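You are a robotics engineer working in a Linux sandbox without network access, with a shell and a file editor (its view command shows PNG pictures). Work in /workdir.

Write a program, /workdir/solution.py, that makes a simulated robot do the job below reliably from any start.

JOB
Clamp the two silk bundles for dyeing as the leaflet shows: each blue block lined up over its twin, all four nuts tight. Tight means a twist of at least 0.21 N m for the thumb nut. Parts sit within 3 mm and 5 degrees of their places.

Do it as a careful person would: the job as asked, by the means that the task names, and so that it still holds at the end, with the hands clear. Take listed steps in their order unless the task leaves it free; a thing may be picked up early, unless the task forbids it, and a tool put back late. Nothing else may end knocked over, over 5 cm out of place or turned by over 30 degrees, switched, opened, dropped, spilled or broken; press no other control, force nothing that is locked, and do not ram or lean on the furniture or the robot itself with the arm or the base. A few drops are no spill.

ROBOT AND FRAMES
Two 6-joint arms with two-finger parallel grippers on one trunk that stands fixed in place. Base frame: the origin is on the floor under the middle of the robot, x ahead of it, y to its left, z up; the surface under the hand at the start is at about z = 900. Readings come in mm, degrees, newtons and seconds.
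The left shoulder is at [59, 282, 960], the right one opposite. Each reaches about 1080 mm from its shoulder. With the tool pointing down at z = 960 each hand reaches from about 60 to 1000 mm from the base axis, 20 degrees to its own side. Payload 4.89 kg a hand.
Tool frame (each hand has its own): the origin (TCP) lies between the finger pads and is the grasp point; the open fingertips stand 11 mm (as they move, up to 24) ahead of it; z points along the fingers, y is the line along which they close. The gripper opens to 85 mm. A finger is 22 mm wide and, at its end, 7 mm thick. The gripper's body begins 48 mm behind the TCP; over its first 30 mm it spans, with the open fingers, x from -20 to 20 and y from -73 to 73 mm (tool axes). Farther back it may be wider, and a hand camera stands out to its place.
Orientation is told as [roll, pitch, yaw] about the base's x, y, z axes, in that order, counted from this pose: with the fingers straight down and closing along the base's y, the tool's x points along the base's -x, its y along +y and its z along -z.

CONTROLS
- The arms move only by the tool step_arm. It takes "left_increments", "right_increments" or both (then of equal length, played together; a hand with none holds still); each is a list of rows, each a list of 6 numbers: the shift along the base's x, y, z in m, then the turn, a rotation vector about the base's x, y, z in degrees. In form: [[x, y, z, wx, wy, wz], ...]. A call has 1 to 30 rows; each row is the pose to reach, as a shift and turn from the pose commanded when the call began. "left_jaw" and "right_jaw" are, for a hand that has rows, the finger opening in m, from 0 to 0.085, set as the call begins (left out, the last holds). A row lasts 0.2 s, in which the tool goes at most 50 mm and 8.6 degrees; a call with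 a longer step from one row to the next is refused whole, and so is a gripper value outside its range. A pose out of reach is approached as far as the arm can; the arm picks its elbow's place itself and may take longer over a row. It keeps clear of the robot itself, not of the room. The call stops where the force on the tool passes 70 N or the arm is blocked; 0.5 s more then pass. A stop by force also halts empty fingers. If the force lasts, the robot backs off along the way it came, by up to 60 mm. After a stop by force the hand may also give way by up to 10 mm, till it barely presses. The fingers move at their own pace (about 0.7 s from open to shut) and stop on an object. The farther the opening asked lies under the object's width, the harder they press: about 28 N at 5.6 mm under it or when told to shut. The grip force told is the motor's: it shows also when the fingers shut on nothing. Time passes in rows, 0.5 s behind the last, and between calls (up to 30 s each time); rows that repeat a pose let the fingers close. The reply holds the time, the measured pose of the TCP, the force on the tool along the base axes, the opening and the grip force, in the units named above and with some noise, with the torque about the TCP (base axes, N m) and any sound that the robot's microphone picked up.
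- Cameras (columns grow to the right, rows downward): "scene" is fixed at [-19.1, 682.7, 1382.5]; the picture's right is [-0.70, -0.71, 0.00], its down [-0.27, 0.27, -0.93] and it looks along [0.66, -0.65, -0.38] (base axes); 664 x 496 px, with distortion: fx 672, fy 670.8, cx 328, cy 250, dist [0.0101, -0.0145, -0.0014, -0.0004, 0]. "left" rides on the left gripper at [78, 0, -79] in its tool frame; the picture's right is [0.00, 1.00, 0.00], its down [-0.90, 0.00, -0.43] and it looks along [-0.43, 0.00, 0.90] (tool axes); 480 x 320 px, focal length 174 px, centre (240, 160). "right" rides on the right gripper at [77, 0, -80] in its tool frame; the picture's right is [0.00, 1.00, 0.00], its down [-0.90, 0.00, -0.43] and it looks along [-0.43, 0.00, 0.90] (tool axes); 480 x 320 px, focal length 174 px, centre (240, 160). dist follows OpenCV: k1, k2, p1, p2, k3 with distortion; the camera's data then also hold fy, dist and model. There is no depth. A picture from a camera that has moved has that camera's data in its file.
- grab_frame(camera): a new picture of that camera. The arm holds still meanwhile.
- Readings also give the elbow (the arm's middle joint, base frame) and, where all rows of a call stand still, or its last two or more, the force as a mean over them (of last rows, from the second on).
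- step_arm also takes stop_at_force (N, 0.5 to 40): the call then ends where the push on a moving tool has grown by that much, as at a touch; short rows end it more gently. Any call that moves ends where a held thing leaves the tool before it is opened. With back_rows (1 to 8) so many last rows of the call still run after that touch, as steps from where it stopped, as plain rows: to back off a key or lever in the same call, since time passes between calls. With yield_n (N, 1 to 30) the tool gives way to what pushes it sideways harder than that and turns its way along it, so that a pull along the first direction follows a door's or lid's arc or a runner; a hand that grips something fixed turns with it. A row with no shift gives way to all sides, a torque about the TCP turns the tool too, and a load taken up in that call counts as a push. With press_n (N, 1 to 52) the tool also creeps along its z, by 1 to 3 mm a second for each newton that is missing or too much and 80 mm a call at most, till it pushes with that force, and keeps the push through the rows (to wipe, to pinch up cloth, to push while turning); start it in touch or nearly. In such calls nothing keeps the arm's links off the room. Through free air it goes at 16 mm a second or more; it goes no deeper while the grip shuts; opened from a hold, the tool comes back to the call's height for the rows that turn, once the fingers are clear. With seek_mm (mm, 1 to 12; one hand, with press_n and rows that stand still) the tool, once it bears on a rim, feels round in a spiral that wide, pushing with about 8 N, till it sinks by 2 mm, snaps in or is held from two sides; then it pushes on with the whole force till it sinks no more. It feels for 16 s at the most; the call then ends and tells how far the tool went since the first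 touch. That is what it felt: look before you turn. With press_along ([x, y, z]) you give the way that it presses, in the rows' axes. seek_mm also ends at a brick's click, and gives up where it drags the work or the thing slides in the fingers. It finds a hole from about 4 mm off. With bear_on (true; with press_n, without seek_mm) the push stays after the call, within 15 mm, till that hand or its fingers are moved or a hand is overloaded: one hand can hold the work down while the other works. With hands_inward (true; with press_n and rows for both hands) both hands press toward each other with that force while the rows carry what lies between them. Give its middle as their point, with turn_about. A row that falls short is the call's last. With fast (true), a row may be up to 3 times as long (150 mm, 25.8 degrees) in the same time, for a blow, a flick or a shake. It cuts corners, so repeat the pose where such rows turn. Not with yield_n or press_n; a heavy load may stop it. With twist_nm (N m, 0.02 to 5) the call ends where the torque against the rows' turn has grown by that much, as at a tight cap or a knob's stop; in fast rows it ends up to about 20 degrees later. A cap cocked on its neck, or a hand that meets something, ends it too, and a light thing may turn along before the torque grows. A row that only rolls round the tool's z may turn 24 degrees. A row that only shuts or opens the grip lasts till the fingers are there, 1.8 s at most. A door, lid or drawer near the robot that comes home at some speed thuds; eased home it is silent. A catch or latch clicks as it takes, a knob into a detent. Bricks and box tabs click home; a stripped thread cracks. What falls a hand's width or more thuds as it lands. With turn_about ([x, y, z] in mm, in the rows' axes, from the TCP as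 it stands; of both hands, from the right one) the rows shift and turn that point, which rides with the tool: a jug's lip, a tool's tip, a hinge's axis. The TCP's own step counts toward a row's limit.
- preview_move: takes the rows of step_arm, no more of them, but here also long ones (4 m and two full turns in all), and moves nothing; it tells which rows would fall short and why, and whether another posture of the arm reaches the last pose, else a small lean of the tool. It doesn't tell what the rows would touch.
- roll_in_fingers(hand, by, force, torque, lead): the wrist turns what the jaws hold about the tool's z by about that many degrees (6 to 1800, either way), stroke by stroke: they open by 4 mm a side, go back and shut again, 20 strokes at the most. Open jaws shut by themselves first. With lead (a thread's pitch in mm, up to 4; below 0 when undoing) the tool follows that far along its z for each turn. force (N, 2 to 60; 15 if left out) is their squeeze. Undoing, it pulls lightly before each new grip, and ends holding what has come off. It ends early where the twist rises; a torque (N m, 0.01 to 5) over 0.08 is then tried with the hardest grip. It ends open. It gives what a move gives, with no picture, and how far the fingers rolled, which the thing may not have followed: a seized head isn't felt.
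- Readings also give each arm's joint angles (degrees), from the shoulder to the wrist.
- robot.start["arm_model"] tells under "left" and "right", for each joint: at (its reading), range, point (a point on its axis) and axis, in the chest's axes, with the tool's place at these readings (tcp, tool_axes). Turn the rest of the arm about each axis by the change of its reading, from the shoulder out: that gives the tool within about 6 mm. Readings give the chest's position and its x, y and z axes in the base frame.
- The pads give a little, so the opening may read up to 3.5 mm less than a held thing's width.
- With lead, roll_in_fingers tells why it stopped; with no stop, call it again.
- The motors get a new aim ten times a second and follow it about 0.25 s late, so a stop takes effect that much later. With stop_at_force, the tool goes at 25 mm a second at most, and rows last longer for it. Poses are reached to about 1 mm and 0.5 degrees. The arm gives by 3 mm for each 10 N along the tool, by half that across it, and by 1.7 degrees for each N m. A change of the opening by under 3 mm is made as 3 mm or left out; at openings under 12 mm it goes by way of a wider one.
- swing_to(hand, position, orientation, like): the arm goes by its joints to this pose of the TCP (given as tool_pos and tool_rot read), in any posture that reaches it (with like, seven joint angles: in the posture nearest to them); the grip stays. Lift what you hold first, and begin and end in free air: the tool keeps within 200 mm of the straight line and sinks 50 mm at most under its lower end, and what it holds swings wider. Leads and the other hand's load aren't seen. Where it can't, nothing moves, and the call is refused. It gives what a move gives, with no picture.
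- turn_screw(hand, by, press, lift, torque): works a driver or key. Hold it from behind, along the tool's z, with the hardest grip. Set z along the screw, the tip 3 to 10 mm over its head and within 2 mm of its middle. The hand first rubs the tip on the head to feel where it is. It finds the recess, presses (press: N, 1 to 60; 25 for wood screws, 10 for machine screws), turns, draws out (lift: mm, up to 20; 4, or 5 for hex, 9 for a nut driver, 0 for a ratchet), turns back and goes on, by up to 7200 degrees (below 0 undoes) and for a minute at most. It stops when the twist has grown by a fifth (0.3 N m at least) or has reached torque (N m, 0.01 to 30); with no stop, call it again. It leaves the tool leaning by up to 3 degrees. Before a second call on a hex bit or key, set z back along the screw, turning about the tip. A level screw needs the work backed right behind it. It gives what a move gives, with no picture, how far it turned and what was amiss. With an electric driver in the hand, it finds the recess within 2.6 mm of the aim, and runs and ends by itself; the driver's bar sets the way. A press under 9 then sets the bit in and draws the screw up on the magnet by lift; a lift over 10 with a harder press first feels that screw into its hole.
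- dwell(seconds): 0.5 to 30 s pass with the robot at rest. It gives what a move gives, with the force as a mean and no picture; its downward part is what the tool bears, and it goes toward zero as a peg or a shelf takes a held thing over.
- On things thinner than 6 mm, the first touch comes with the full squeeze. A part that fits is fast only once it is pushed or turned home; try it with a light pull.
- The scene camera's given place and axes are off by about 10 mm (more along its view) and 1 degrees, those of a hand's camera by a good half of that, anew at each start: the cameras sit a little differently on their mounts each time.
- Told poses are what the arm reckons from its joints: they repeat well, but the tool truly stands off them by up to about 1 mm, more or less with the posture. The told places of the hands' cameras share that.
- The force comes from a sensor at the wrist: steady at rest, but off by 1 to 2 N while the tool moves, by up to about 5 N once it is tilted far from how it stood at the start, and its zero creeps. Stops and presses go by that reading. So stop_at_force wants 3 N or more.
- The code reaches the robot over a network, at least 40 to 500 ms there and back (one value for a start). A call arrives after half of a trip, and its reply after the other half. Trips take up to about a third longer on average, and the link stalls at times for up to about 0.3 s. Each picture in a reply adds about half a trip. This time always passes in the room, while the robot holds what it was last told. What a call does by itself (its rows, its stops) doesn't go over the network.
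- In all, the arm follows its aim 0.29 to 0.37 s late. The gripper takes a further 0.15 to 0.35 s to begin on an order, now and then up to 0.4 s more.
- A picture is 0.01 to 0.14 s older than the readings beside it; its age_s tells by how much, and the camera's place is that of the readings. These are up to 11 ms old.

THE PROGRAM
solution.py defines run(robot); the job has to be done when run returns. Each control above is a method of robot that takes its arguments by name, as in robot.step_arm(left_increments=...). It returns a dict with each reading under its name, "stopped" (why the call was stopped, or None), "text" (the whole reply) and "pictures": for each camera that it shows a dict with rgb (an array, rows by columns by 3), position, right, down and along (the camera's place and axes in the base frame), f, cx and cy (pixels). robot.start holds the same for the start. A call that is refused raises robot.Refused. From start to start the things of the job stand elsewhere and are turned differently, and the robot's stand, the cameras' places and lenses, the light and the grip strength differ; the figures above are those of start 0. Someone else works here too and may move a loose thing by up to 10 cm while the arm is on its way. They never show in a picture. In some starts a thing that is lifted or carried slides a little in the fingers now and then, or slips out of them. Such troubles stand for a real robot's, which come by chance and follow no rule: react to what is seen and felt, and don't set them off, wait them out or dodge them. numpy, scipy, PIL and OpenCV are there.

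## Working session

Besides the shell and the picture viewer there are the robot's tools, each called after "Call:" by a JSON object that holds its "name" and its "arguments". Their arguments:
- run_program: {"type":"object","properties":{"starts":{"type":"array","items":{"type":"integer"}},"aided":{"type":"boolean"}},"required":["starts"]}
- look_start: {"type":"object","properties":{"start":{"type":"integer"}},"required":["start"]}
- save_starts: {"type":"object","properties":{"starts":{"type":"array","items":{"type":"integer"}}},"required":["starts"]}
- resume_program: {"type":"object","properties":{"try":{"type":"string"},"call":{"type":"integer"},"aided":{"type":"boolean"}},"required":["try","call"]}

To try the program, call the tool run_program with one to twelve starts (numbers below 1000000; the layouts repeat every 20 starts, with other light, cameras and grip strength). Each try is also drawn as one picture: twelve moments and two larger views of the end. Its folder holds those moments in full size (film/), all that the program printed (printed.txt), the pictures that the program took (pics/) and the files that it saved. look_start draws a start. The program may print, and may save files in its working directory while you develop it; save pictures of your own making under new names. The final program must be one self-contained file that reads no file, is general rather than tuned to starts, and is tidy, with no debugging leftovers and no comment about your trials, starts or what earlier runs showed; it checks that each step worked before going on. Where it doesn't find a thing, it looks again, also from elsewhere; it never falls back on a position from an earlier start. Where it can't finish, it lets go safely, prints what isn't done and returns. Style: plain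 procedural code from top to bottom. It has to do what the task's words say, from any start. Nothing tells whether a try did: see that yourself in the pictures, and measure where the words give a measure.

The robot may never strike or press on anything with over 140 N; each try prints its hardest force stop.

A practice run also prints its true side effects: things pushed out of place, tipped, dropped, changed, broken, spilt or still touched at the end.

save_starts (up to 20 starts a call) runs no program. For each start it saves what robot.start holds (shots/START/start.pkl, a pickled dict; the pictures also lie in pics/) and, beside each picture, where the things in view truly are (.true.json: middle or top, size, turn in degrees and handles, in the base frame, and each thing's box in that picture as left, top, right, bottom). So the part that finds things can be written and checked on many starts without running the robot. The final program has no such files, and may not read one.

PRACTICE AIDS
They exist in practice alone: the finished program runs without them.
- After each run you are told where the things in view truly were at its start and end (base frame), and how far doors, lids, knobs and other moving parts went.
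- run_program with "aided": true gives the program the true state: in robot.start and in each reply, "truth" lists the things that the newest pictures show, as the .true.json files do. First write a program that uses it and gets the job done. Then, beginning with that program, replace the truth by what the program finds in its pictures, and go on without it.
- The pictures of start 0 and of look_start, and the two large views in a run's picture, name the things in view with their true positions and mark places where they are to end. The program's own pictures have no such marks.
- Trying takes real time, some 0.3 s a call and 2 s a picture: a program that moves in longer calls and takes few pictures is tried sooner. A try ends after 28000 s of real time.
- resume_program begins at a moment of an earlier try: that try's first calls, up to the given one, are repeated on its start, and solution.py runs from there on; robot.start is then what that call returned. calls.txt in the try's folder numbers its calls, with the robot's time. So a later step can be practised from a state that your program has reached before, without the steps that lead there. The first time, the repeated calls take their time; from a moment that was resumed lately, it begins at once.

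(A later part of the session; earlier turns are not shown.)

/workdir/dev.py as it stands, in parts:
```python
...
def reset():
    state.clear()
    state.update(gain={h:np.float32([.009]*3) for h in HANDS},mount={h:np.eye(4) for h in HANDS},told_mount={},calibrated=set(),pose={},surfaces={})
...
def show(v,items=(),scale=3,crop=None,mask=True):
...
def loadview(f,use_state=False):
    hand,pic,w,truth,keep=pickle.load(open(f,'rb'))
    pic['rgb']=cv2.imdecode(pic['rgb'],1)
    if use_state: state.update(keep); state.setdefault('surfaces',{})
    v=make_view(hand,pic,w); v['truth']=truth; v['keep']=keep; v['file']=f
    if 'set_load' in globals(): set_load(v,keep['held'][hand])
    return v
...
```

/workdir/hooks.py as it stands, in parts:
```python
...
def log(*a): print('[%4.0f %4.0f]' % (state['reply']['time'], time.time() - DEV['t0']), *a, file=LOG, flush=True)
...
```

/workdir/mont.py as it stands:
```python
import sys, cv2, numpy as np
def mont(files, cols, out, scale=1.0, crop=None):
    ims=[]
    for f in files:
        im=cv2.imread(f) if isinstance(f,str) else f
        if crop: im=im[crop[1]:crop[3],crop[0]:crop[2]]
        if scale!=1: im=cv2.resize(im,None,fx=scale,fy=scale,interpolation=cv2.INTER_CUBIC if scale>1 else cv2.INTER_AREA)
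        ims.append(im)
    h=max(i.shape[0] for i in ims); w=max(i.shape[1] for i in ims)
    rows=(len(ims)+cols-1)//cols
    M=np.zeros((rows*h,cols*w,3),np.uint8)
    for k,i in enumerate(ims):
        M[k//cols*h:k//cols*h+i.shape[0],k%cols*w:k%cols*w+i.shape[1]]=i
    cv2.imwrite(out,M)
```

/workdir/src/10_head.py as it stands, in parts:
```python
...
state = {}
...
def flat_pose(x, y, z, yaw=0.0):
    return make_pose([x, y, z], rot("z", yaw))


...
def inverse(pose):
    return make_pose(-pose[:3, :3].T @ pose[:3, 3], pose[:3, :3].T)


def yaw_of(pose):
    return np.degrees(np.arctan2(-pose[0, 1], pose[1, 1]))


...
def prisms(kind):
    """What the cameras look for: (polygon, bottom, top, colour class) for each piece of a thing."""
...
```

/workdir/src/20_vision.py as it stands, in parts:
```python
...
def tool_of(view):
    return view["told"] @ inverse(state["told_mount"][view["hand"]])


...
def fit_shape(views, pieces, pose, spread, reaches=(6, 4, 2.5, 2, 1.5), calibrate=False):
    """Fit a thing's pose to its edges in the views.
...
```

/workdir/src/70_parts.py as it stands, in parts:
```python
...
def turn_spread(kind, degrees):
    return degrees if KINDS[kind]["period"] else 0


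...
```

```bash
cd /workdir && cut -c1-260 runs/015_start100/log.txt | sed -n 20,300p | grep -v "fit_in_hand"
```

```text
[  76   86] calibrate right -> [[v10 v11 v12 v13] True] (604.9 70.2 900.0) y-90.2 t0.0 [-3.32  1.05  8.75] [ 0.04 -0.35 -0.21]
[  84   92] look 17 right (624.8 -219.8 1215.0) y-0.0 t0.2 w 85.3
[  87   95] look 18 right (564.8 -59.2 1149.9) y0.1 t0.1 w 85.3
[  89   98] look 19 right (675.4 -79.8 1110.0) y0.1 t0.2 w 85.3
[  89   99] spot_leaflet [v0 v6 v7 v8] -> (582.1 -452.5 900.0) y0.1 t0.0 
[  89  104] map_parts [v0 v6 v7 v8] -> [] wh(583 -146 900) ye(550 286 900) ro(694 -171 900) sq(720 285 900) ba(749 -63 900) ba(755 144 900) nu(700 -1 900) nu(734 377 900) nu(691 179 900) nu(519 161 900)
[  89  104] plan_move [white@(583.1 -146.3 900.0) y159.5 t0.0] (-85.0 0.0 21.0) y-0.0 t0.0 -> plan(white ('left', False, 0, 0) cost 7 tgt (605.2 155.2 921.0) y89.8 t0.0 ) 
[ 105  117] look 20 left (582.5 -146.3 1025.0) y-20.5 t0.1 w 70.4
[ 105  117] refit_part left white@(581.9 -147.8 900.0) y159.4 t0.0 -> True TRUE [583, -147, 907] y-20 t0
[ 107  120] look 21 left (581.2 -147.7 952.7) y-20.5 t0.1 w 70.4
[ 107  120] refit_part left white@(582.0 -147.6 900.0) y159.5 t0.0 -> True TRUE [583, -147, 907] y-20 t0
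[ 112  123]    play left 10 {'stop_at_force': 5} (581.6 -147.3 923.1) y-20.5 t0.1 F [-0.3, 0.2, 1.3] T [-0.04, -0.07, 0.0] w 70.4 []
[ 116  128] look 22 left (581.6 -147.2 923.2) y-20.5 t0.1 w 56.0
[ 116  128] pick plan(white ('left', False, 0, 0) cost 7 tgt (605.2 155.2 921.0) y89.8 t0.0 ) -> True 
[ 123  137] look 23 left (604.8 155.5 1025.1) y-90.1 t0.2 w 56.0
[ 123  137] check_load left v23 -> True in_hand [ 0.79  0.   22.66] seen-first [ 1.3   0.23 -0.74] (604.4 155.9 1002.7) y89.9 t0.1 | TRUE [605, 155, 1009] y-90 t0
[ 123  137] fit_base v23 -> True (603.8 68.8 900.0) y-90.0 t0.0 TRUE [605, 70, 936] y-90 t0
[ 125  140] look 24 left (603.3 153.4 963.4) y-90.1 t0.2 w 56.0
[ 125  140] check_load left v24 -> True in_hand [-0.06  0.   23.74] seen-first [0.45 0.81 0.33] (603.0 152.6 940.1) y90.0 t0.1 | TRUE [604, 153, 947] y-90 t0
[ 125  140] fit_base v24 -> True (603.4 68.9 900.0) y-90.1 t0.0 TRUE [605, 70, 936] y-90 t0
[ 130  145]    play left 10 {'stop_at_force': 4.0} (603.8 154.1 944.2) y-90.1 t0.2 F [-0.2, 0.5, 1.0] T [-0.09, -0.07, 0.0] w 56.0 ["stopped in row 10 (left hand): the force on the tool changed by as much as was asked; the commanded pose now lies on the row's 
[ 130  145] load_level left -> 920.46 
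[ 135  150] place plan(white ('left', False, 0, 0) cost 7 tgt (605.2 155.2 921.0) y89.8 t0.0 ) -> True 
[ 135  150] look 25 left (604.0 154.0 1024.5) y-90.1 t0.2 w 70.0
[ 135  150] fit_base v25 -> True (603.9 69.1 900.0) y-90.1 t0.0 TRUE [605, 70, 936] y-90 t0
[ 135  150] sits_right left white@(604.0 152.7 921.0) y89.8 t0.0 (-85.0 0.0 21.0) y-180.0 t0.0 -> True (-1.4 0.0 0.0) y-0.1 t0.0 TRUE [605, 154, 928] y-90 t0
[ 135  150] install white (-85.0 0.0 21.0) y-0.0 t0.0 -> None 
[ 135  151] plan_move [yellow@(550.0 286.0 900.0) y159.0 t0.0] (85.0 0.0 21.0) y-0.0 t0.0 -> plan(yellow ('left', False, 0, 0) cost 1 tgt (603.9 -15.9 921.0) y-90.1 t0.0 ) 
[ 139  154] look 26 left (550.0 286.3 1024.6) y-21.1 t0.2 w 70.0
[ 139  154] refit_part left yellow@(549.8 285.5 900.0) y158.7 t0.0 -> True TRUE [551, 287, 907] y159 t0
[ 141  156] look 27 left (549.8 285.4 952.5) y-21.2 t0.2 w 70.0
[ 141  156] refit_part left yellow@(549.4 285.5 900.0) y158.8 t0.0 -> True TRUE [551, 287, 907] y159 t0
[ 146  160]    play left 10 {'stop_at_force': 5} (549.6 285.6 922.6) y-21.2 t0.2 F [-0.5, 0.7, 0.7] T [-0.1, -0.08, -0.01] w 70.0 []
[ 150  165] look 28 left (549.5 285.5 922.7) y-21.2 t0.2 w 56.0
[ 150  165] pick plan(yellow ('left', False, 0, 0) cost 1 tgt (603.9 -15.9 921.0) y-90.1 t0.0 ) -> True 
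[ 158  175] look 29 left (603.5 -15.9 1024.9) y89.7 t0.2 w 56.0
[ 158  175] check_load left v29 -> True in_hand [ 0.43 -0.   23.23] seen-first [ 0.27 -0.13 -0.13] (602.9 -16.2 1002.1) y-90.3 t0.2 | TRUE [604, -15, 1009] y-90 t0
[ 158  175] fit_base v29 -> True (603.7 69.4 900.0) y-90.0 t0.0 TRUE [605, 70, 936] y-90 t0
[ 160  178] look 30 left (603.8 -14.9 964.2) y89.7 t0.2 w 56.0
[ 160  178] check_load left v30 -> True in_hand [ 0.43 -0.   23.23] seen-first [ 0.12 -0.18  0.21] (603.0 -15.3 941.8) y-90.3 t0.2 | TRUE [604, -14, 949] y-90 t0
[ 160  178] fit_base v30 -> True (604.1 69.0 900.0) y-90.2 t0.0 TRUE [605, 70, 936] y-90 t0
[ 164  183]    play left 10 {'stop_at_force': 4.0} (604.6 -15.7 943.6) y89.7 t0.2 F [0.0, 0.8, 1.6] T [-0.13, 0.0, -0.02] w 56.0 ["stopped in row 10 (left hand): the force on the tool changed by as much as was asked; the commanded pose now lies on the row's li
[ 164  183] load_level left -> 920.37 
[ 170  187] place plan(yellow ('left', False, 0, 0) cost 1 tgt (603.9 -15.9 921.0) y-90.1 t0.0 ) -> True 
[ 170  188] look 31 left (604.6 -15.7 1024.9) y89.7 t0.2 w 70.0
[ 170  188] fit_base v31 -> True (603.5 69.7 900.0) y-90.0 t0.0 TRUE [605, 70, 936] y-90 t0
[ 170  188] sits_right left yellow@(604.2 -16.0 921.0) y-90.4 t0.0 (85.0 0.0 21.0) y-0.0 t0.0 -> True (0.6 0.7 0.0) y-0.3 t0.0 TRUE [605, -15, 928] y-90 t0
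[ 170  188] install yellow (85.0 0.0 21.0) y-0.0 t0.0 -> None 
[ 170  189] plan_move [round@(694.0 -170.6 900.0) y-0.0 t0.0] (-85.0 0.0 35.0) y-0.0 t0.0 -> plan(round ('left', False, 0, 0) cost 2 tgt (603.6 154.7 935.0) y15.0 t0.0 ) 
[ 177  196] look 32 left (680.9 -158.6 1024.5) y-60.1 t0.2 w 58.0
[ 177  196] refit_part left round@(693.6 -171.6 900.0) y-0.0 t0.0 -> True TRUE [694, -171, 907] y-180 t0
[ 180  198] look 33 left (693.1 -171.7 954.7) y-60.1 t0.2 w 58.0
[ 180  199] refit_part left round@(693.4 -171.5 900.0) y-0.0 t0.0 -> True TRUE [694, -171, 907] y-180 t0
[ 185  202]    play left 10 {'stop_at_force': 5} (693.1 -171.5 925.2) y-60.1 t0.2 F [-0.5, 0.4, 1.1] T [-0.06, -0.06, 0.0] w 58.0 []
[ 188  206] look 34 left (693.1 -171.5 925.4) y-60.1 t0.2 w 43.5
[ 188  206] pick plan(round ('left', False, 0, 0) cost 2 tgt (603.6 154.7 935.0) y15.0 t0.0 ) -> True 
[ 196  217] look 35 left (603.1 154.2 1024.8) y-45.1 t0.1 w 43.3
[ 196  217] check_load left v35 -> True in_hand [ 0.1   0.   31.87] seen-first [-0.18 -0.1   5.96] (603.1 154.0 993.2) y15.0 t0.2 | TRUE [604, 155, 1001] y-163 t0
[ 196  217] fit_base v35 -> True (603.8 68.5 900.0) y-90.0 t0.0 TRUE [605, 70, 936] y-90 t0
[ 198  220] look 36 left (604.0 153.9 987.2) y-45.1 t0.1 w 43.3
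[ 198  220] check_load left v36 -> True in_hand [ 0.06  0.   31.96] seen-first [-0.22 -0.09  6.04] (603.8 153.6 955.6) y14.9 t0.2 | TRUE [605, 154, 964] y-163 t0
[ 198  220] fit_base v36 -> True (603.7 68.8 900.0) y-90.0 t0.0 TRUE [605, 70, 936] y-90 t0
[ 203  225]    play left 10 {'stop_at_force': 4.0} (604.0 153.8 965.9) y-45.1 t0.1 F [-0.3, 0.8, 1.5] T [-0.12, -0.06, -0.01] w 43.3 ["stopped in row 10 (left hand): the force on the tool changed by as much as was asked; the commanded pose now lies on the row'
[ 203  225] load_level left -> 933.94 
[ 208  230] place plan(round ('left', False, 0, 0) cost 2 tgt (603.6 154.7 935.0) y15.0 t0.0 ) -> True 
[ 208  230] look 37 left (604.0 153.7 1025.3) y-45.1 t0.1 w 58.0
[ 208  230] fit_base v37 -> True (603.6 68.8 900.0) y-90.0 t0.0 TRUE [605, 70, 936] y-90 t0
[ 208  230] sits_right left round@(603.2 153.3 935.0) y15.0 t0.0 (-85.0 -0.0 35.0) y105.0 t0.0 -> True (-0.6 -0.3 0.0) y-0.0 t0.0 TRUE [604, 154, 942] y-163 t0
[ 208  230] install round (-85.0 0.0 35.0) y-0.0 t0.0 -> None 
[ 208  231] plan_move [square@(719.7 284.6 900.0) y64.3 t0.0] (85.0 0.0 35.0) y45.0 t0.0 -> plan(square ('left', False, 0, 0) cost 0 tgt (603.6 -16.2 935.0) y135.0 t0.0 ) 
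[ 211  234] look 38 left (719.7 284.4 1025.1) y-26.0 t0.1 w 50.0
[ 211  234] refit_part left square@(719.5 284.5 900.0) y64.0 t0.0 -> True TRUE [721, 285, 907] y-161 t0
[ 213  236] look 39 left (719.3 284.6 956.0) y-26.0 t0.2 w 50.0
[ 213  236] refit_part left square@(719.8 284.1 900.0) y63.4 t0.0 -> True TRUE [721, 285, 907] y-161 t0
[ 218  239]    play left 10 {'stop_at_force': 5} (720.4 283.9 926.6) y-26.5 t0.2 F [-0.1, 0.7, 0.6] T [-0.09, -0.02, -0.02] w 50.0 []
[ 221  244] look 40 left (720.4 283.9 926.8) y-26.5 t0.2 w 36.0
[ 221  244] pick plan(square ('left', False, 0, 0) cost 0 tgt (603.6 -16.2 935.0) y135.0 t0.0 ) -> True 
[ 228  254] look 41 left (603.6 -16.2 1025.4) y45.1 t0.0 w 36.0
[ 228  254] check_load left v41 -> True in_hand [ 0.73  0.   25.89] seen-first [ 0.28 -0.   -1.09] (602.6 -16.4 999.7) y135.2 t0.1 | TRUE [604, -16, 1006] y-90 t0
[ 228  254] fit_base v41 -> True (603.5 69.0 900.0) y-90.1 t0.0 TRUE [605, 70, 936] y-90 t0
[ 230  257] look 42 left (603.6 -16.0 980.9) y45.1 t0.1 w 36.0
[ 230  257] check_load left v42 -> True in_hand [ 1.06  0.   25.56] seen-first [ 0.6  -0.   -1.42] (602.5 -16.6 955.9) y135.2 t0.1 | TRUE [604, -16, 962] y-90 t0
[ 230  257] fit_base v42 -> True (603.6 69.1 900.0) y-90.1 t0.0 TRUE [605, 70, 936] y-90 t0
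[ 235  262]    play left 10 {'stop_at_force': 4.0} (604.2 -15.4 961.4) y45.1 t0.1 F [-0.4, 0.8, 1.1] T [-0.15, -0.07, 0.01] w 36.0 ["stopped in row 10 (left hand): the force on the tool changed by as much as was asked; the commanded pose now lies on the row's 
[ 235  262] load_level left -> 935.84 
[ 240  267] place plan(square ('left', False, 0, 0) cost 0 tgt (603.6 -16.2 935.0) y135.0 t0.0 ) -> True 
[ 240  268] look 43 left (604.7 -15.3 1024.9) y45.1 t0.0 w 50.0
[ 240  268] fit_base v43 -> True (603.5 69.1 900.0) y-90.1 t0.0 TRUE [605, 70, 936] y-90 t0
[ 240  268] sits_right left square@(603.2 -15.7 935.0) y134.8 t0.0 (85.0 0.0 35.0) y-135.0 t0.0 -> True (0.2 0.0 0.0) y-0.1 t0.0 TRUE [604, -15, 942] y-90 t0
[ 240  268] install square (85.0 0.0 35.0) y45.0 t0.0 -> None 
[ 240  268] plan_move [bar@(749.1 -62.7 900.0) y84.6 t0.0 bar@(754.5 143.7 900.0) y90.6 t0.0] (-85.0 0.0 50.0) y-0.0 t0.0 -> plan(bar ('left', False, 0, 0) cost 2 tgt (603.6 154.1 950.0) y89.9 t0.0 ) 
[ 245  272] look 44 left (754.4 143.8 1025.2) y-89.5 t0.1 w 37.9
[ 245  272] refit_part left bar@(754.5 143.4 900.0) y90.4 t0.0 -> True TRUE [755, 145, 906] y-90 t0
[ 248  274] look 45 left (754.4 143.7 956.5) y-89.4 t0.1 w 37.9
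[ 248  274] refit_part left bar@(754.2 143.6 900.0) y90.5 t0.0 -> True TRUE [755, 145, 906] y-90 t0
[ 252  277]    play left 9 {'stop_at_force': 5} (754.2 143.7 926.7) y-89.4 t0.1 F [-0.6, 1.1, 1.2] T [-0.17, -0.1, -0.02] w 37.9 []
[ 256  282] look 46 left (754.2 143.7 926.8) y-89.4 t0.1 w 23.9
[ 256  282] pick plan(bar ('left', False, 0, 0) cost 2 tgt (603.6 154.1 950.0) y89.9 t0.0 ) -> True 
[ 262  290] look 47 left (603.7 154.0 1025.2) y-89.9 t0.1 w 23.9
[ 262  290] check_load left v47 -> True in_hand [ 0.11 -0.   30.68] seen-first [-0.31 -0.13  3.38] (603.6 153.4 994.9) y90.2 t0.2 | TRUE [604, 155, 1001] y-90 t0
[ 262  290] fit_base v47 -> True (603.8 68.8 900.0) y-90.2 t0.0 TRUE [605, 70, 936] y-90 t0
[ 264  293] look 48 left (603.8 153.8 1011.0) y-89.9 t0.1 w 23.9
[ 264  293] check_load left v48 -> True in_hand [-0.08 -0.   31.22] seen-first [-0.5  -0.2   3.92] (603.6 153.1 980.4) y90.2 t0.1 | TRUE [604, 155, 987] y-90 t0
[ 264  293] fit_base v48 -> True (603.9 68.7 900.0) y-90.0 t0.0 TRUE [605, 70, 936] y-90 t0
[ 269  300]    play left 14 {'stop_at_force': 4.0} (603.9 153.7 979.9) y-89.9 t0.1 F [-0.9, 0.7, 1.6] T [-0.1, -0.14, -0.02] w 23.9 ["stopped in row 14 (left hand): the force on the tool changed by as much as was asked; the commanded pose now lies on the row's
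[ 269  300] load_level left -> 948.68 
[ 269  300] put_on_studs left (604.0 153.7 950.0) y90.0 t0.0 -> True 
[ 274  304] place plan(bar ('left', False, 0, 0) cost 2 tgt (603.6 154.1 950.0) y89.9 t0.0 ) -> True 
[ 274  305] look 49 left (603.6 153.7 1025.2) y-89.9 t0.1 w 37.9
[ 274  305] fit_base v49 -> True (604.0 69.2 900.0) y-90.0 t0.0 TRUE [605, 70, 936] y-90 t0
[ 274  305] sits_right left bar@(603.5 154.7 950.0) y90.1 t0.0 (-85.0 0.0 50.0) y-180.0 t0.0 -> True (0.5 0.5 0.0) y0.0 t0.0 TRUE [605, 155, 956] y-90 t0
[ 274  305] install bar (-85.0 0.0 50.0) y-0.0 t0.0 -> None 
[ 274  305] plan_move [bar@(749.1 -62.7 900.0) y84.6 t0.0] (85.0 0.0 50.0) y-0.0 t0.0 -> plan(bar ('left', False, 0, 0) cost 6 tgt (604.0 -15.8 950.0) y-90.0 t0.0 ) 
[ 278  308] look 50 left (749.0 -63.0 1025.1) y-95.2 t0.1 w 37.9
[ 278  308] refit_part left bar@(748.2 -64.0 900.0) y84.8 t0.0 -> True TRUE [750, -63, 906] y-95 t0
[ 280  310] look 51 left (748.2 -64.0 956.5) y-95.2 t0.1 w 37.9
[ 280  310] refit_part left bar@(748.5 -62.7 900.0) y84.7 t0.0 -> True TRUE [750, -63, 906] y-95 t0
[ 284  314]    play left 9 {'stop_at_force': 5} (748.7 -63.1 927.0) y-95.2 t0.1 F [-1.0, 0.9, 1.5] T [-0.13, -0.15, -0.02] w 37.9 []
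[ 288  319] look 52 left (748.6 -63.1 927.1) y-95.2 t0.2 w 23.9
[ 288  319] pick plan(bar ('left', False, 0, 0) cost 6 tgt (604.0 -15.8 950.0) y-90.0 t0.0 ) -> True 
[ 299  334] look 53 left (604.0 -14.8 1025.1) y90.0 t0.2 w 23.9
[ 299  334] check_load left v53 -> True in_hand [ 2.64  0.   26.35] seen-first [ 1.44  0.01 -1.1 ] (603.4 -17.3 999.3) y-90.0 t0.3 | TRUE [605, -14, 1004] y90 t0
[ 299  334] fit_base v53 -> True (603.6 68.7 900.0) y-90.0 t0.0 TRUE [605, 70, 936] y-90 t0
[ 301  336] look 54 left (603.3 -14.2 1006.3) y89.9 t0.1 w 23.9
[ 301  336] check_load left v54 -> True in_hand [ 2.58 -0.   26.53] seen-first [ 1.38 -0.12 -0.92] (602.6 -16.4 980.2) y-90.0 t0.1 | TRUE [604, -13, 985] y90 t1
[ 301  336] fit_base v54 -> True (603.6 68.9 900.0) y-90.0 t0.0 TRUE [605, 70, 936] y-90 t0
[ 304  341]    play left 14 {'stop_at_force': 4.0} (603.6 -14.3 1000.0) y89.9 t0.2 F [-0.2, 0.1, 1.3] T [-0.1, -0.01, -0.02] w 23.9 ["stopped in row 4 (left hand): the force on the tool changed by as much as was asked; the commanded pose now lies on the row's 
[ 304  341] load_level left -> 973.47 
[ 324  382]    play left 3 {'press_n': 8, 'seek_mm': 4} (603.0 -12.3 975.3) y89.9 t0.6 F [2.8, 0.2, 9.2] T [-0.06, -0.21, 0.22] w 23.9 ['the left tool went since the first touch: [-0.4, 2.1, -1.4]']
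[ 324  382] load_level left -> 948.78 
[ 324  382] put_on_studs left (603.5 -16.1 950.0) y-90.0 t0.0 -> True 
[ 330  389] place plan(bar ('left', False, 0, 0) cost 6 tgt (604.0 -15.8 950.0) y-90.0 t0.0 ) -> True 
[ 330  389] look 55 left (600.9 -12.4 1020.6) y90.4 t0.1 w 37.9
[ 330  389] fit_base v55 -> True (601.9 71.5 900.0) y-89.1 t0.0 TRUE [604, 72, 936] y-89 t0
[ 330  389] sits_right left bar@(603.0 -13.8 950.0) y-89.6 t0.0 (85.0 0.0 50.0) y0.0 t0.0 -> True (0.2 -0.3 0.0) y-0.5 t0.0 TRUE [604, -12, 956] y90 t0
[ 330  389] install bar (85.0 0.0 50.0) y-0.0 t0.0 -> None 
[ 330  391] plan_move [nut@(699.9 -0.6 900.0) y-0.0 t0.0 nut@(733.6 377.3 900.0) y-0.0 t0.0 nut@(690.9 179.4 900.0) y-0.0 t0.0 nut@(518.8 161.1 900.0) y-0.0 t0.0] (-135.0 0.0 67.6) y-0.0 t0.0 -> plan(nut ('left', False, 0, 0) cost -5 tgt (599.7 206.4 967.6) y-
[ 336  397] look 56 left (733.4 377.1 1025.1) y15.1 t0.2 w 44.0
[ 336  397] refit_part left nut@(733.8 377.0 900.0) y-0.0 t0.0 -> True TRUE [734, 378, 908] y92 t0
[ 338  399] look 57 left (733.7 376.8 956.5) y15.2 t0.2 w 44.0
[ 338  399] refit_part left nut@(734.0 377.0 900.0) y-0.0 t0.0 -> True TRUE [734, 378, 908] y92 t0
[ 343  403]    play left 10 {'stop_at_force': 5} (734.2 376.9 927.2) y15.2 t0.2 F [-0.6, 0.8, 0.6] T [-0.12, -0.11, -0.01] w 44.0 []
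[ 346  408] look 58 left (734.2 376.9 927.4) y15.2 t0.2 w 29.3
[ 346  408] pick plan(nut ('left', False, 0, 0) cost -5 tgt (599.7 206.4 967.6) y-29.1 t0.0 ) -> True 
[ 353  416] look 59 left (599.7 205.7 1025.5) y-13.6 t0.2 w 29.3
[ 353  416] check_load left v59 -> True in_hand [-0.05  0.   27.85] seen-first [-0.23 -0.03  0.17] (599.9 205.8 997.6) y-28.5 t0.1 | TRUE [600, 207, 1006] y63 t0
[ 353  416] fit_base v59 -> True (602.5 71.3 900.0) y-89.3 t0.0 TRUE [604, 72, 936] y-89 t0
[ 354  418] look 60 left (600.5 205.5 1008.4) y-14.1 t0.2 w 29.3
[ 354  418] check_load left v60 -> True in_hand [-0.05  0.   27.85] seen-first [-0.21 -0.03 -0.03] (600.6 205.3 980.7) y-29.0 t0.1 | TRUE [601, 206, 989] y62 t0
[ 354  418] fit_base v60 -> True (602.5 71.3 900.0) y-89.3 t0.0 TRUE [604, 72, 936] y-89 t0
[ 358  423]    play left 7 {'stop_at_force': 4.0} (600.3 205.6 1000.5) y-14.1 t0.2 F [-0.7, 0.8, 1.4] T [-0.13, -0.13, -0.01] w 29.3 ["stopped in row 5 (left hand): the force on the tool changed by as much as was asked; the commanded pose now lies on the row's
[ 358  423] load_level left -> 972.65 
[ 376  466]    play left 3 {'press_n': 8, 'seek_mm': 4} (600.8 205.8 993.9) y-13.0 t0.6 F [4.3, 0.2, 7.8] T [-0.01, -0.09, -0.05] w 27.6 ['the left tool went since the first touch: [0.0, -0.5, -1.3]']
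[ 376  466] load_level left -> 966.05 
[ 376  466] put_on_studs left (600.9 206.3 967.6) y-29.3 t0.0 -> True 
[ 382  471] place plan(nut ('left', False, 0, 0) cost -5 tgt (599.7 206.4 967.6) y-29.1 t0.0 ) -> True 
[ 382  472] look 61 left (598.8 205.9 1025.0) y-13.9 t0.2 w 44.0
[ 382  472] fit_base v61 -> True (599.5 70.4 900.0) y-89.7 t0.0 TRUE [601, 72, 936] y-90 t0
[ 382  472] sits_right left nut@(599.0 205.5 967.6) y-29.7 t0.0 (-135.0 0.0 67.6) y60.0 t0.0 -> True (0.2 0.2 0.0) y0.0 t0.0 TRUE [600, 207, 976] y54 t0
[ 382  472] install nut (-135.0 0.0 67.6) y-0.0 t0.0 -> None 
[ 382  474] plan_move [nut@(699.9 -0.6 900.0) y-0.0 t0.0 nut@(690.9 179.4 900.0) y-0.0 t0.0 nut@(518.8 161.1 900.0) y-0.0 t0.0] (-35.0 0.0 67.6) y-0.0 t0.0 -> plan(nut ('left', False, 0, 0) cost -3 tgt (599.3 105.4 967.6) y0.3 t0.0 ) 
[ 386  477] look 62 left (518.5 161.2 1025.0) y-14.7 t0.2 w 44.0
[ 386  477] refit_part left nut@(519.1 161.1 900.0) y-0.0 t0.0 -> True TRUE [520, 162, 908] y-93 t0
[ 388  479] look 63 left (518.7 161.4 956.6) y-14.7 t0.2 w 44.0
[ 388  479] refit_part left nut@(519.4 161.0 900.0) y-0.0 t0.0 -> True TRUE [520, 162, 908] y-93 t0
[ 393  482]    play left 10 {'stop_at_force': 5} (518.9 161.1 926.8) y-14.7 t0.2 F [-0.4, 0.3, 0.1] T [-0.06, -0.07, -0.01] w 44.0 []
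[ 396  487] look 64 left (518.9 161.1 926.9) y-14.7 t0.2 w 29.3
[ 396  487] pick plan(nut ('left', False, 0, 0) cost -3 tgt (599.3 105.4 967.6) y0.3 t0.0 ) -> True 
[ 402  494] look 65 left (598.9 105.4 1024.9) y-14.7 t0.2 w 29.3
[ 402  494] check_load left v65 -> True in_hand [-0.21  0.   27.06] seen-first [-0.42  0.    0.75] (599.0 105.1 998.4) y0.4 t0.2 | TRUE [600, 106, 1006] y-93 t0
[ 402  494] fit_base v65 -> True (599.4 70.8 900.0) y-89.7 t0.0 TRUE [601, 72, 936] y-90 t0
[ 404  497] look 66 left (599.0 105.3 1007.4) y-14.7 t0.2 w 29.3
[ 404  497] check_load left v66 -> True in_hand [-0.74  0.   27.95] seen-first [-0.53  0.    0.89] (600.0 105.0 979.9) y0.4 t0.2 | TRUE [600, 106, 989] y-93 t0
[ 404  497] fit_base v66 -> True (599.7 70.8 900.0) y-89.7 t0.0 TRUE [601, 72, 936] y-90 t0
[ 408  501]    play left 7 {'stop_at_force': 4.0} (598.9 105.8 998.6) y-14.7 t0.1 F [-0.4, 0.9, -0.2] T [-0.05, -0.1, 0.0] w 29.3 ["stopped in row 6 (left hand): the force on the tool changed by as much as was asked; the commanded pose now lies on the row's li
[ 408  501] load_level left -> 970.65 
[ 424  540]    play left 3 {'press_n': 8, 'seek_mm': 4} (596.6 115.2 992.7) y-18.7 t0.5 F [-8.1, 1.2, 9.7] T [-0.23, -0.09, -0.02] w 27.6 ['the left tool went since the first touch: [-2.3, 9.1, -1.8]']
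[ 424  540] load_level left -> 964.75 
[ 424  540] put_on_studs left (599.5 105.8 967.6) y0.3 t0.0 -> True 
[ 430  547] place plan(nut ('left', False, 0, 0) cost -3 tgt (599.3 105.4 967.6) y0.3 t0.0 ) -> True 
[ 430  547] look 67 left (598.0 116.4 1023.6) y-18.8 t0.5 w 44.0
[ 430  547] fit_base v67 -> False (599.7 70.8 900.0) y-89.7 t0.0 TRUE [599, 81, 936] y-88 t0
[ 430  547] sits_right left nut@(596.7 114.4 967.6) y0.3 t0.0 (-35.0 0.0 67.6) y90.0 t0.0 -> False (-2.8 8.6 0.0) y0.0 t0.0 TRUE [597, 115, 976] y-87 t0
[ 430  549] plan_move [nut@(699.9 -0.6 900.0) y-0.0 t0.0 nut@(690.9 179.4 900.0) y-0.0 t0.0 nut@(596.7 114.4 967.6) y0.3 t0.0] (-35.0 0.0 67.6) y-0.0 t0.0 -> plan(nut ('left', False, 0, 0) cost -2 tgt (599.5 105.8 967.6) y0.3 t0.0 ) 
[ 433  552] look 68 left (596.7 114.2 1067.8) y-14.3 t0.3 w 44.0
[ 433  552] refit_part left nut@(596.3 114.5 967.6) y0.3 t0.0 -> True TRUE [597, 115, 976] y-87 t0
[ 435  554] look 69 left (596.4 114.5 1024.0) y-14.3 t0.3 w 44.0
[ 435  554] refit_part left nut@(596.5 114.4 967.6) y0.3 t0.0 -> True TRUE [597, 115, 976] y-87 t0
[ 440  557]    play left 10 {'stop_at_force': 5} (596.5 114.3 993.8) y-14.3 t0.3 F [-1.0, 1.1, 0.6] T [-0.16, -0.15, -0.01] w 44.0 []
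[ 443  563] look 70 left (596.5 114.6 993.9) y-14.4 t0.3 w 28.4
[ 443  563] pick plan(nut ('left', False, 0, 0) cost -2 tgt (599.5 105.8 967.6) y0.3 t0.0 ) -> True 
[ 449  572] look 71 left (599.9 105.5 1025.0) y-14.4 t0.4 w 27.6
[ 449  572] check_load left v71 -> True in_hand [-0.98 -0.   27.53] seen-first [-1.04 -0.    0.69] (600.8 105.0 998.1) y0.7 t0.4 | TRUE [601, 106, 1007] y-82 t1
[ 449  572] fit_base v71 -> True (598.9 78.4 900.0) y-86.1 t0.0 TRUE [600, 83, 936] y-86 t0
[ 451  575] look 72 left (595.6 113.1 1007.6) y-10.7 t0.4 w 27.6
[ 451  575] check_load left v72 -> True in_hand [-1.14  0.   27.61] seen-first [-1.19  0.07  0.77] (596.6 112.5 980.3) y4.3 t0.4 | TRUE [597, 113, 989] y-78 t1
[ 451  575] fit_base v72 -> True (598.5 81.5 900.0) y-86.1 t0.0 TRUE [600, 83, 936] y-86 t0
[ 455  580]    play left 7 {'stop_at_force': 4.0} (595.2 115.9 999.6) y-10.8 t0.4 F [-0.4, 0.4, 0.8] T [-0.09, -0.07, 0.0] w 27.6 ["stopped in row 5 (left hand): the force on the tool changed by as much as was asked; the commanded pose now lies on the row's li
[ 455  580] load_level left -> 971.99 
[ 458  586]    play left 3 {'press_n': 8, 'seek_mm': 4} (595.8 116.2 994.6) y-10.8 t0.0 F [-0.7, 1.3, 1.5] T [-0.14, -0.13, -0.02] w 27.6 ['the left tool went since the first touch: [0.8, 0.2, -5.2]', 'stopped in row 3 (left hand): it sank and bears again, or 
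[ 458  586] load_level left -> 966.99 
[ 458  586] put_on_studs left (596.1 116.5 967.6) y3.9 t0.0 -> True 
[ 463  590] place plan(nut ('left', False, 0, 0) cost -2 tgt (599.5 105.8 967.6) y0.3 t0.0 ) -> True 
[ 463  590] look 73 left (595.5 116.1 1029.6) y-10.8 t0.0 w 44.0
[ 463  590] fit_base v73 -> True (598.4 80.6 900.0) y-86.0 t0.0 TRUE [599, 82, 936] y-86 t0
[ 463  590] sits_right left nut@(596.1 115.5 967.6) y4.0 t0.0 (-35.0 0.0 67.6) y90.0 t0.0 -> True (0.1 -0.1 0.0) y0.0 t0.0 TRUE [597, 117, 976] y-78 t0
[ 463  590] install nut (-35.0 0.0 67.6) y-0.0 t0.0 -> None 
[ 463  591] plan_move [nut@(699.9 -0.6 900.0) y-0.0 t0.0 nut@(690.9 179.4 900.0) y-0.0 t0.0] (35.0 0.0 67.6) y-0.0 t0.0 -> plan(nut ('left', False, 0, 0) cost -1 tgt (600.8 45.7 967.6) y19.0 t0.0 ) 
[ 467  594] look 74 left (691.2 179.3 1024.7) y-44.7 t0.2 w 44.0
[ 467  594] refit_part left nut@(690.7 179.0 900.0) y-0.0 t0.0 -> True TRUE [692, 180, 908] y97 t0
[ 469  596] look 75 left (690.9 178.4 956.4) y-44.7 t0.2 w 44.0
[ 469  596] refit_part left nut@(691.1 179.3 900.0) y-0.0 t0.0 -> True TRUE [692, 180, 908] y97 t0
[ 474  600]    play left 10 {'stop_at_force': 5} (691.6 179.2 926.3) y-44.7 t0.2 F [-0.8, 0.6, 0.4] T [-0.09, -0.13, 0.0] w 44.0 []
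[ 477  604] look 76 left (691.6 179.2 926.4) y-45.2 t0.2 w 29.5
[ 477  604] pick plan(nut ('left', False, 0, 0) cost -1 tgt (600.8 45.7 967.6) y19.0 t0.0 ) -> True 
[ 483  612] look 77 left (601.6 45.2 1024.9) y-26.2 t0.1 w 29.5
[ 483  612] check_load left v77 -> True in_hand [ 0.64 -0.   26.96] seen-first [-0.12 -0.07 -0.15] (601.0 45.3 998.5) y18.8 t0.2 | TRUE [602, 46, 1006] y116 t0
[ 483  612] fit_base v77 -> True (598.3 80.3 900.0) y-86.0 t0.0 TRUE [599, 82, 936] y-86 t0
[ 485  614] look 78 left (601.5 45.4 1007.1) y-26.2 t0.1 w 29.5
[ 485  614] check_load left v78 -> True in_hand [ 0.64 -0.   26.96] seen-first [-0.2  -0.07  0.08] (601.3 45.3 980.5) y18.8 t0.2 | TRUE [602, 46, 989] y116 t0
[ 485  614] fit_base v78 -> True (598.4 80.3 900.0) y-86.0 t0.0 TRUE [599, 82, 936] y-86 t0
[ 489  619]    play left 7 {'stop_at_force': 4.0} (601.6 45.4 994.3) y-26.2 t0.1 F [-1.1, 0.7, 0.8] T [-0.11, -0.13, 0.0] w 29.5 ["stopped in row 7 (left hand): the force on the tool changed by as much as was asked; the commanded pose now lies on the row's lin
[ 489  619] load_level left -> 967.34 
[ 489  619] put_on_studs left (600.8 45.4 967.6) y19.0 t0.0 -> True 
[ 494  623] place plan(nut ('left', False, 0, 0) cost -1 tgt (600.8 45.7 967.6) y19.0 t0.0 ) -> True 
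[ 494  624] look 79 left (601.7 45.4 1029.4) y-26.2 t0.1 w 44.0
[ 494  624] fit_base v79 -> True (598.1 79.9 900.0) y-86.0 t0.0 TRUE [599, 81, 936] y-86 t0
[ 494  624] sits_right left nut@(600.9 45.0 967.6) y19.0 t0.0 (35.0 0.0 67.6) y105.0 t0.0 -> True (0.4 -0.1 0.0) y0.0 t0.0 TRUE [602, 46, 976] y116 t0
[ 494  624] install nut (35.0 0.0 67.6) y-0.0 t0.0 -> None 
[ 494  624] plan_move [nut@(699.9 -0.6 900.0) y-0.0 t0.0] (135.0 0.0 67.6) y-0.0 t0.0 -> plan(nut ('right', False, 0, 0) cost -0 tgt (607.4 -54.8 967.6) y-11.0 t0.0 ) 
[ 504  632] look 80 right (700.0 0.3 1024.3) y30.4 t0.1 w 44.0
[ 504  632] refit_part right nut@(700.1 -0.2 900.0) y-0.0 t0.0 -> True TRUE [700, -1, 908] y-179 t0
[ 506  634] look 81 right (700.0 -0.1 956.5) y30.3 t0.1 w 44.0
[ 506  634] refit_part right nut@(700.1 -0.4 900.0) y-0.0 t0.0 -> True TRUE [700, -1, 908] y-179 t0
[ 510  637]    play right 10 {'stop_at_force': 5} (700.0 0.2 926.0) y30.3 t0.1 F [-0.2, -0.3, 0.3] T [0.04, -0.04, -0.02] w 44.0 []
[ 514  642] look 82 right (700.0 0.2 926.1) y30.3 t0.1 w 28.8
[ 514  642] pick plan(nut ('right', False, 0, 0) cost -0 tgt (607.4 -54.8 967.6) y-11.0 t0.0 ) -> True 
[ 520  649] look 83 right (607.4 -54.5 1024.8) y19.3 t0.3 w 28.8
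[ 520  649] check_load right v83 -> True in_hand [ 0.32  0.   26.48] seen-first [-0.51  0.02  0.53] (607.3 -54.3 998.3) y-10.7 t0.3 | TRUE [607, -55, 1007] y170 t0
[ 520  649] fit_base v83 -> True (599.5 81.0 900.0) y-86.2 t0.0 TRUE [599, 81, 936] y-86 t0
[ 522  651] look 84 right (608.2 -53.4 1005.8) y19.3 t0.3 w 28.8
[ 522  651] check_load right v84 -> True in_hand [-0.47 -0.   27.26] seen-first [-0.79 -0.03  0.78] (608.6 -53.2 979.0) y-10.7 t0.3 | TRUE [608, -54, 988] y170 t0
[ 522  651] fit_base v84 -> True (599.4 81.1 900.0) y-86.1 t0.0 TRUE [599, 81, 936] y-86 t0
[ 526  657]    play right 7 {'stop_at_force': 4.0} (608.1 -53.6 994.1) y19.3 t0.3 F [-0.6, -0.1, 0.3] T [0.0, -0.07, -0.06] w 28.4 ["stopped in row 7 (right hand): the force on the tool changed by as much as was asked; the commanded pose now lies on the row's 
```

```bash
cd /workdir && cat > t8.py <<'EOF'
from dev import *
import sys,re
from mont import mont
ims=[]
for d in sys.argv[1:]:
    L=open(d+'/log.txt').read().split('\n')
    looks=[]
    for l in L:
        m=re.search(r'look (\d+)',l)
        if m: looks.append(int(m.group(1)))
        m=re.search(r'pick plan\((\w+).*-> True',l)
        if m and m.group(1) in ('bar','nut'):
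            kind=m.group(1); n=looks[-1]
            reset()
            vn=loadview(f'{d}/v{n+1:03d}.pkl',True); held=state['held'][vn['hand']]
            vg=loadview(f'{d}/v{n:03d}.pkl',True)
            vs=[loadview(f'{d}/v{k:03d}.pkl') for k in (n-2,n-1)]+[vg]
            T=tool_of(vg); P=T@held['first']
            P=flat_pose(P[0,3],P[1,3],900 if P[2,3]<930 else P[2,3],yaw_of(P))
            out=[]
            for v in vs:
                for pieces in (prisms(kind)[:1],prisms(kind),prisms(kind)[1:]):
                    Q,s,g=fit_shape([v],pieces,P,[3,3,0,0,0,turn_spread(kind,3)],(3,2.5,2,1.5))
                    r=(inverse(T)@Q)[:3,3]; out.append('%5.2f/%5.2f(%.1f)'%(r[0],r[1],s))
                out.append('|')
            print(d[-3:],kind,n,'first %.2f'%held['first'][0,3],' '.join(out))
            if kind=='bar': ims+= [show(v,[(kind,P)],2,(120,20,360,280)) for v in vs[1:]]
mont(ims,4,'v/a.png')
EOF
python t8.py runs/015_start100 runs/015_start118
```

```text
100 bar 46 first 0.42  0.19/ 0.17(1.0)  0.22/ 0.17(1.0)  0.46/ 0.11(1.0) |  0.42/-0.19(1.0)  0.41/-0.20(1.0)  0.31/-0.24(1.0) |  0.43/-0.25(0.9)  0.45/-0.25(0.9)  0.55/-0.31(1.0) |
100 bar 52 first 1.20 -0.13/-0.51(1.0) -0.13/-0.51(1.0)  0.17/-0.11(0.9) |  1.19/-0.27(1.0)  0.83/-0.27(1.0)  0.12/-0.16(1.0) |  0.33/-0.25(0.8)  0.31/-0.24(0.8)  0.18/-0.25(1.0) |
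100 nut 58 first -0.05  0.16/ 0.07(1.0)  0.16/ 0.02(1.0)  0.13/-0.10(1.0) | -0.05/ 0.05(1.0) -0.07/ 0.05(1.0) -0.12/ 0.04(1.0) |  0.14/-0.40(1.0)  0.15/-0.36(1.0)  0.11/-0.31(1.0) |
100 nut 64 first -0.21  0.10/ 0.39(1.0)  0.12/ 0.40(1.0)  0.17/ 0.45(1.0) | -0.23/ 0.31(0.9) -0.23/ 0.33(0.9) -0.21/ 0.36(1.0) | -0.40/-0.37(0.7) -0.43/-0.33(0.8) -0.45/-0.31(1.0) |
100 nut 70 first 0.05  0.34/-0.26(0.9)  0.29/-0.21(1.0)  0.22/-0.13(1.0) |  0.04/-0.32(1.0)  0.00/-0.33(1.0) -0.03/-0.34(1.0) | -0.12/-0.36(0.8) -0.13/-0.37(0.9) -0.15/-0.37(1.0) |
100 nut 76 first 0.64  0.66/-0.72(1.0)  0.68/-0.73(1.0)  0.77/-0.70(0.8) |  0.63/-0.25(1.0)  0.59/-0.27(1.0)  0.55/-0.27(1.0) |  0.61/-0.33(0.7)  0.60/-0.44(0.8)  0.58/-0.45(1.0) |
100 nut 82 first 0.32  0.17/-0.40(1.0)  0.19/-0.37(1.0)  0.66/-0.58(0.7) |  0.31/-0.57(0.9)  0.29/-0.60(1.0)  0.16/-0.63(1.0) |  0.28/-0.17(0.7)  0.22/-0.24(0.8)  0.01/-0.27(1.0) |
118 bar 46 first -0.90 -1.01/-0.30(1.0) -1.01/-0.30(1.0) -1.26/ 0.13(0.9) | -0.90/-0.37(1.0) -0.90/-0.37(1.0) -1.04/-0.15(0.9) | -1.38/ 0.42(0.9) -1.36/ 0.43(0.9) -1.24/ 0.15(0.9) |
118 bar 52 first -0.55 -0.65/ 0.15(1.0) -0.66/ 0.15(1.0) -0.43/ 0.02(0.8) | -0.55/ 0.05(0.9) -0.56/ 0.05(0.9) -0.72/ 0.16(1.0) | -0.53/ 0.44(0.8) -0.52/ 0.44(0.8) -0.56/ 0.23(1.0) |
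118 nut 58 first 0.34  0.61/ 0.58(1.0)  0.63/ 0.54(1.0)  0.55/ 0.47(1.0) |  0.33/ 0.31(1.0)  0.32/ 0.28(1.0)  0.27/ 0.18(1.0) |  0.33/ 0.46(1.0)  0.30/ 0.39(1.0)  0.27/ 0.38(1.0) |
118 nut 64 first 0.27  0.47/-0.40(1.0)  0.47/-0.42(1.0)  0.40/-0.48(1.0) |  0.28/-0.01(1.0)  0.30/ 0.02(1.0)  0.31/ 0.03(1.0) |  0.26/ 0.51(0.5)  0.19/ 0.43(0.7)  0.17/ 0.42(1.0) |
118 nut 70 first 0.54  1.19/-0.08(1.0)  1.18/-0.15(1.0)  1.17/-0.27(1.0) |  0.54/-0.18(1.0)  0.55/-0.22(1.0)  0.56/-0.23(1.0) |  0.73/ 0.37(1.0)  0.63/ 0.32(1.0)  0.58/ 0.29(1.0) |
118 nut 76 first 0.68  0.52/ 0.42(1.0)  0.49/ 0.40(1.0)  0.58/-0.14(1.0) |  0.70/ 0.09(1.0)  0.74/ 0.11(1.0)  0.78/ 0.04(1.0) |  0.17/ 0.09(0.6)  0.17/-0.06(0.8)  0.24/-0.06(1.0) |
```

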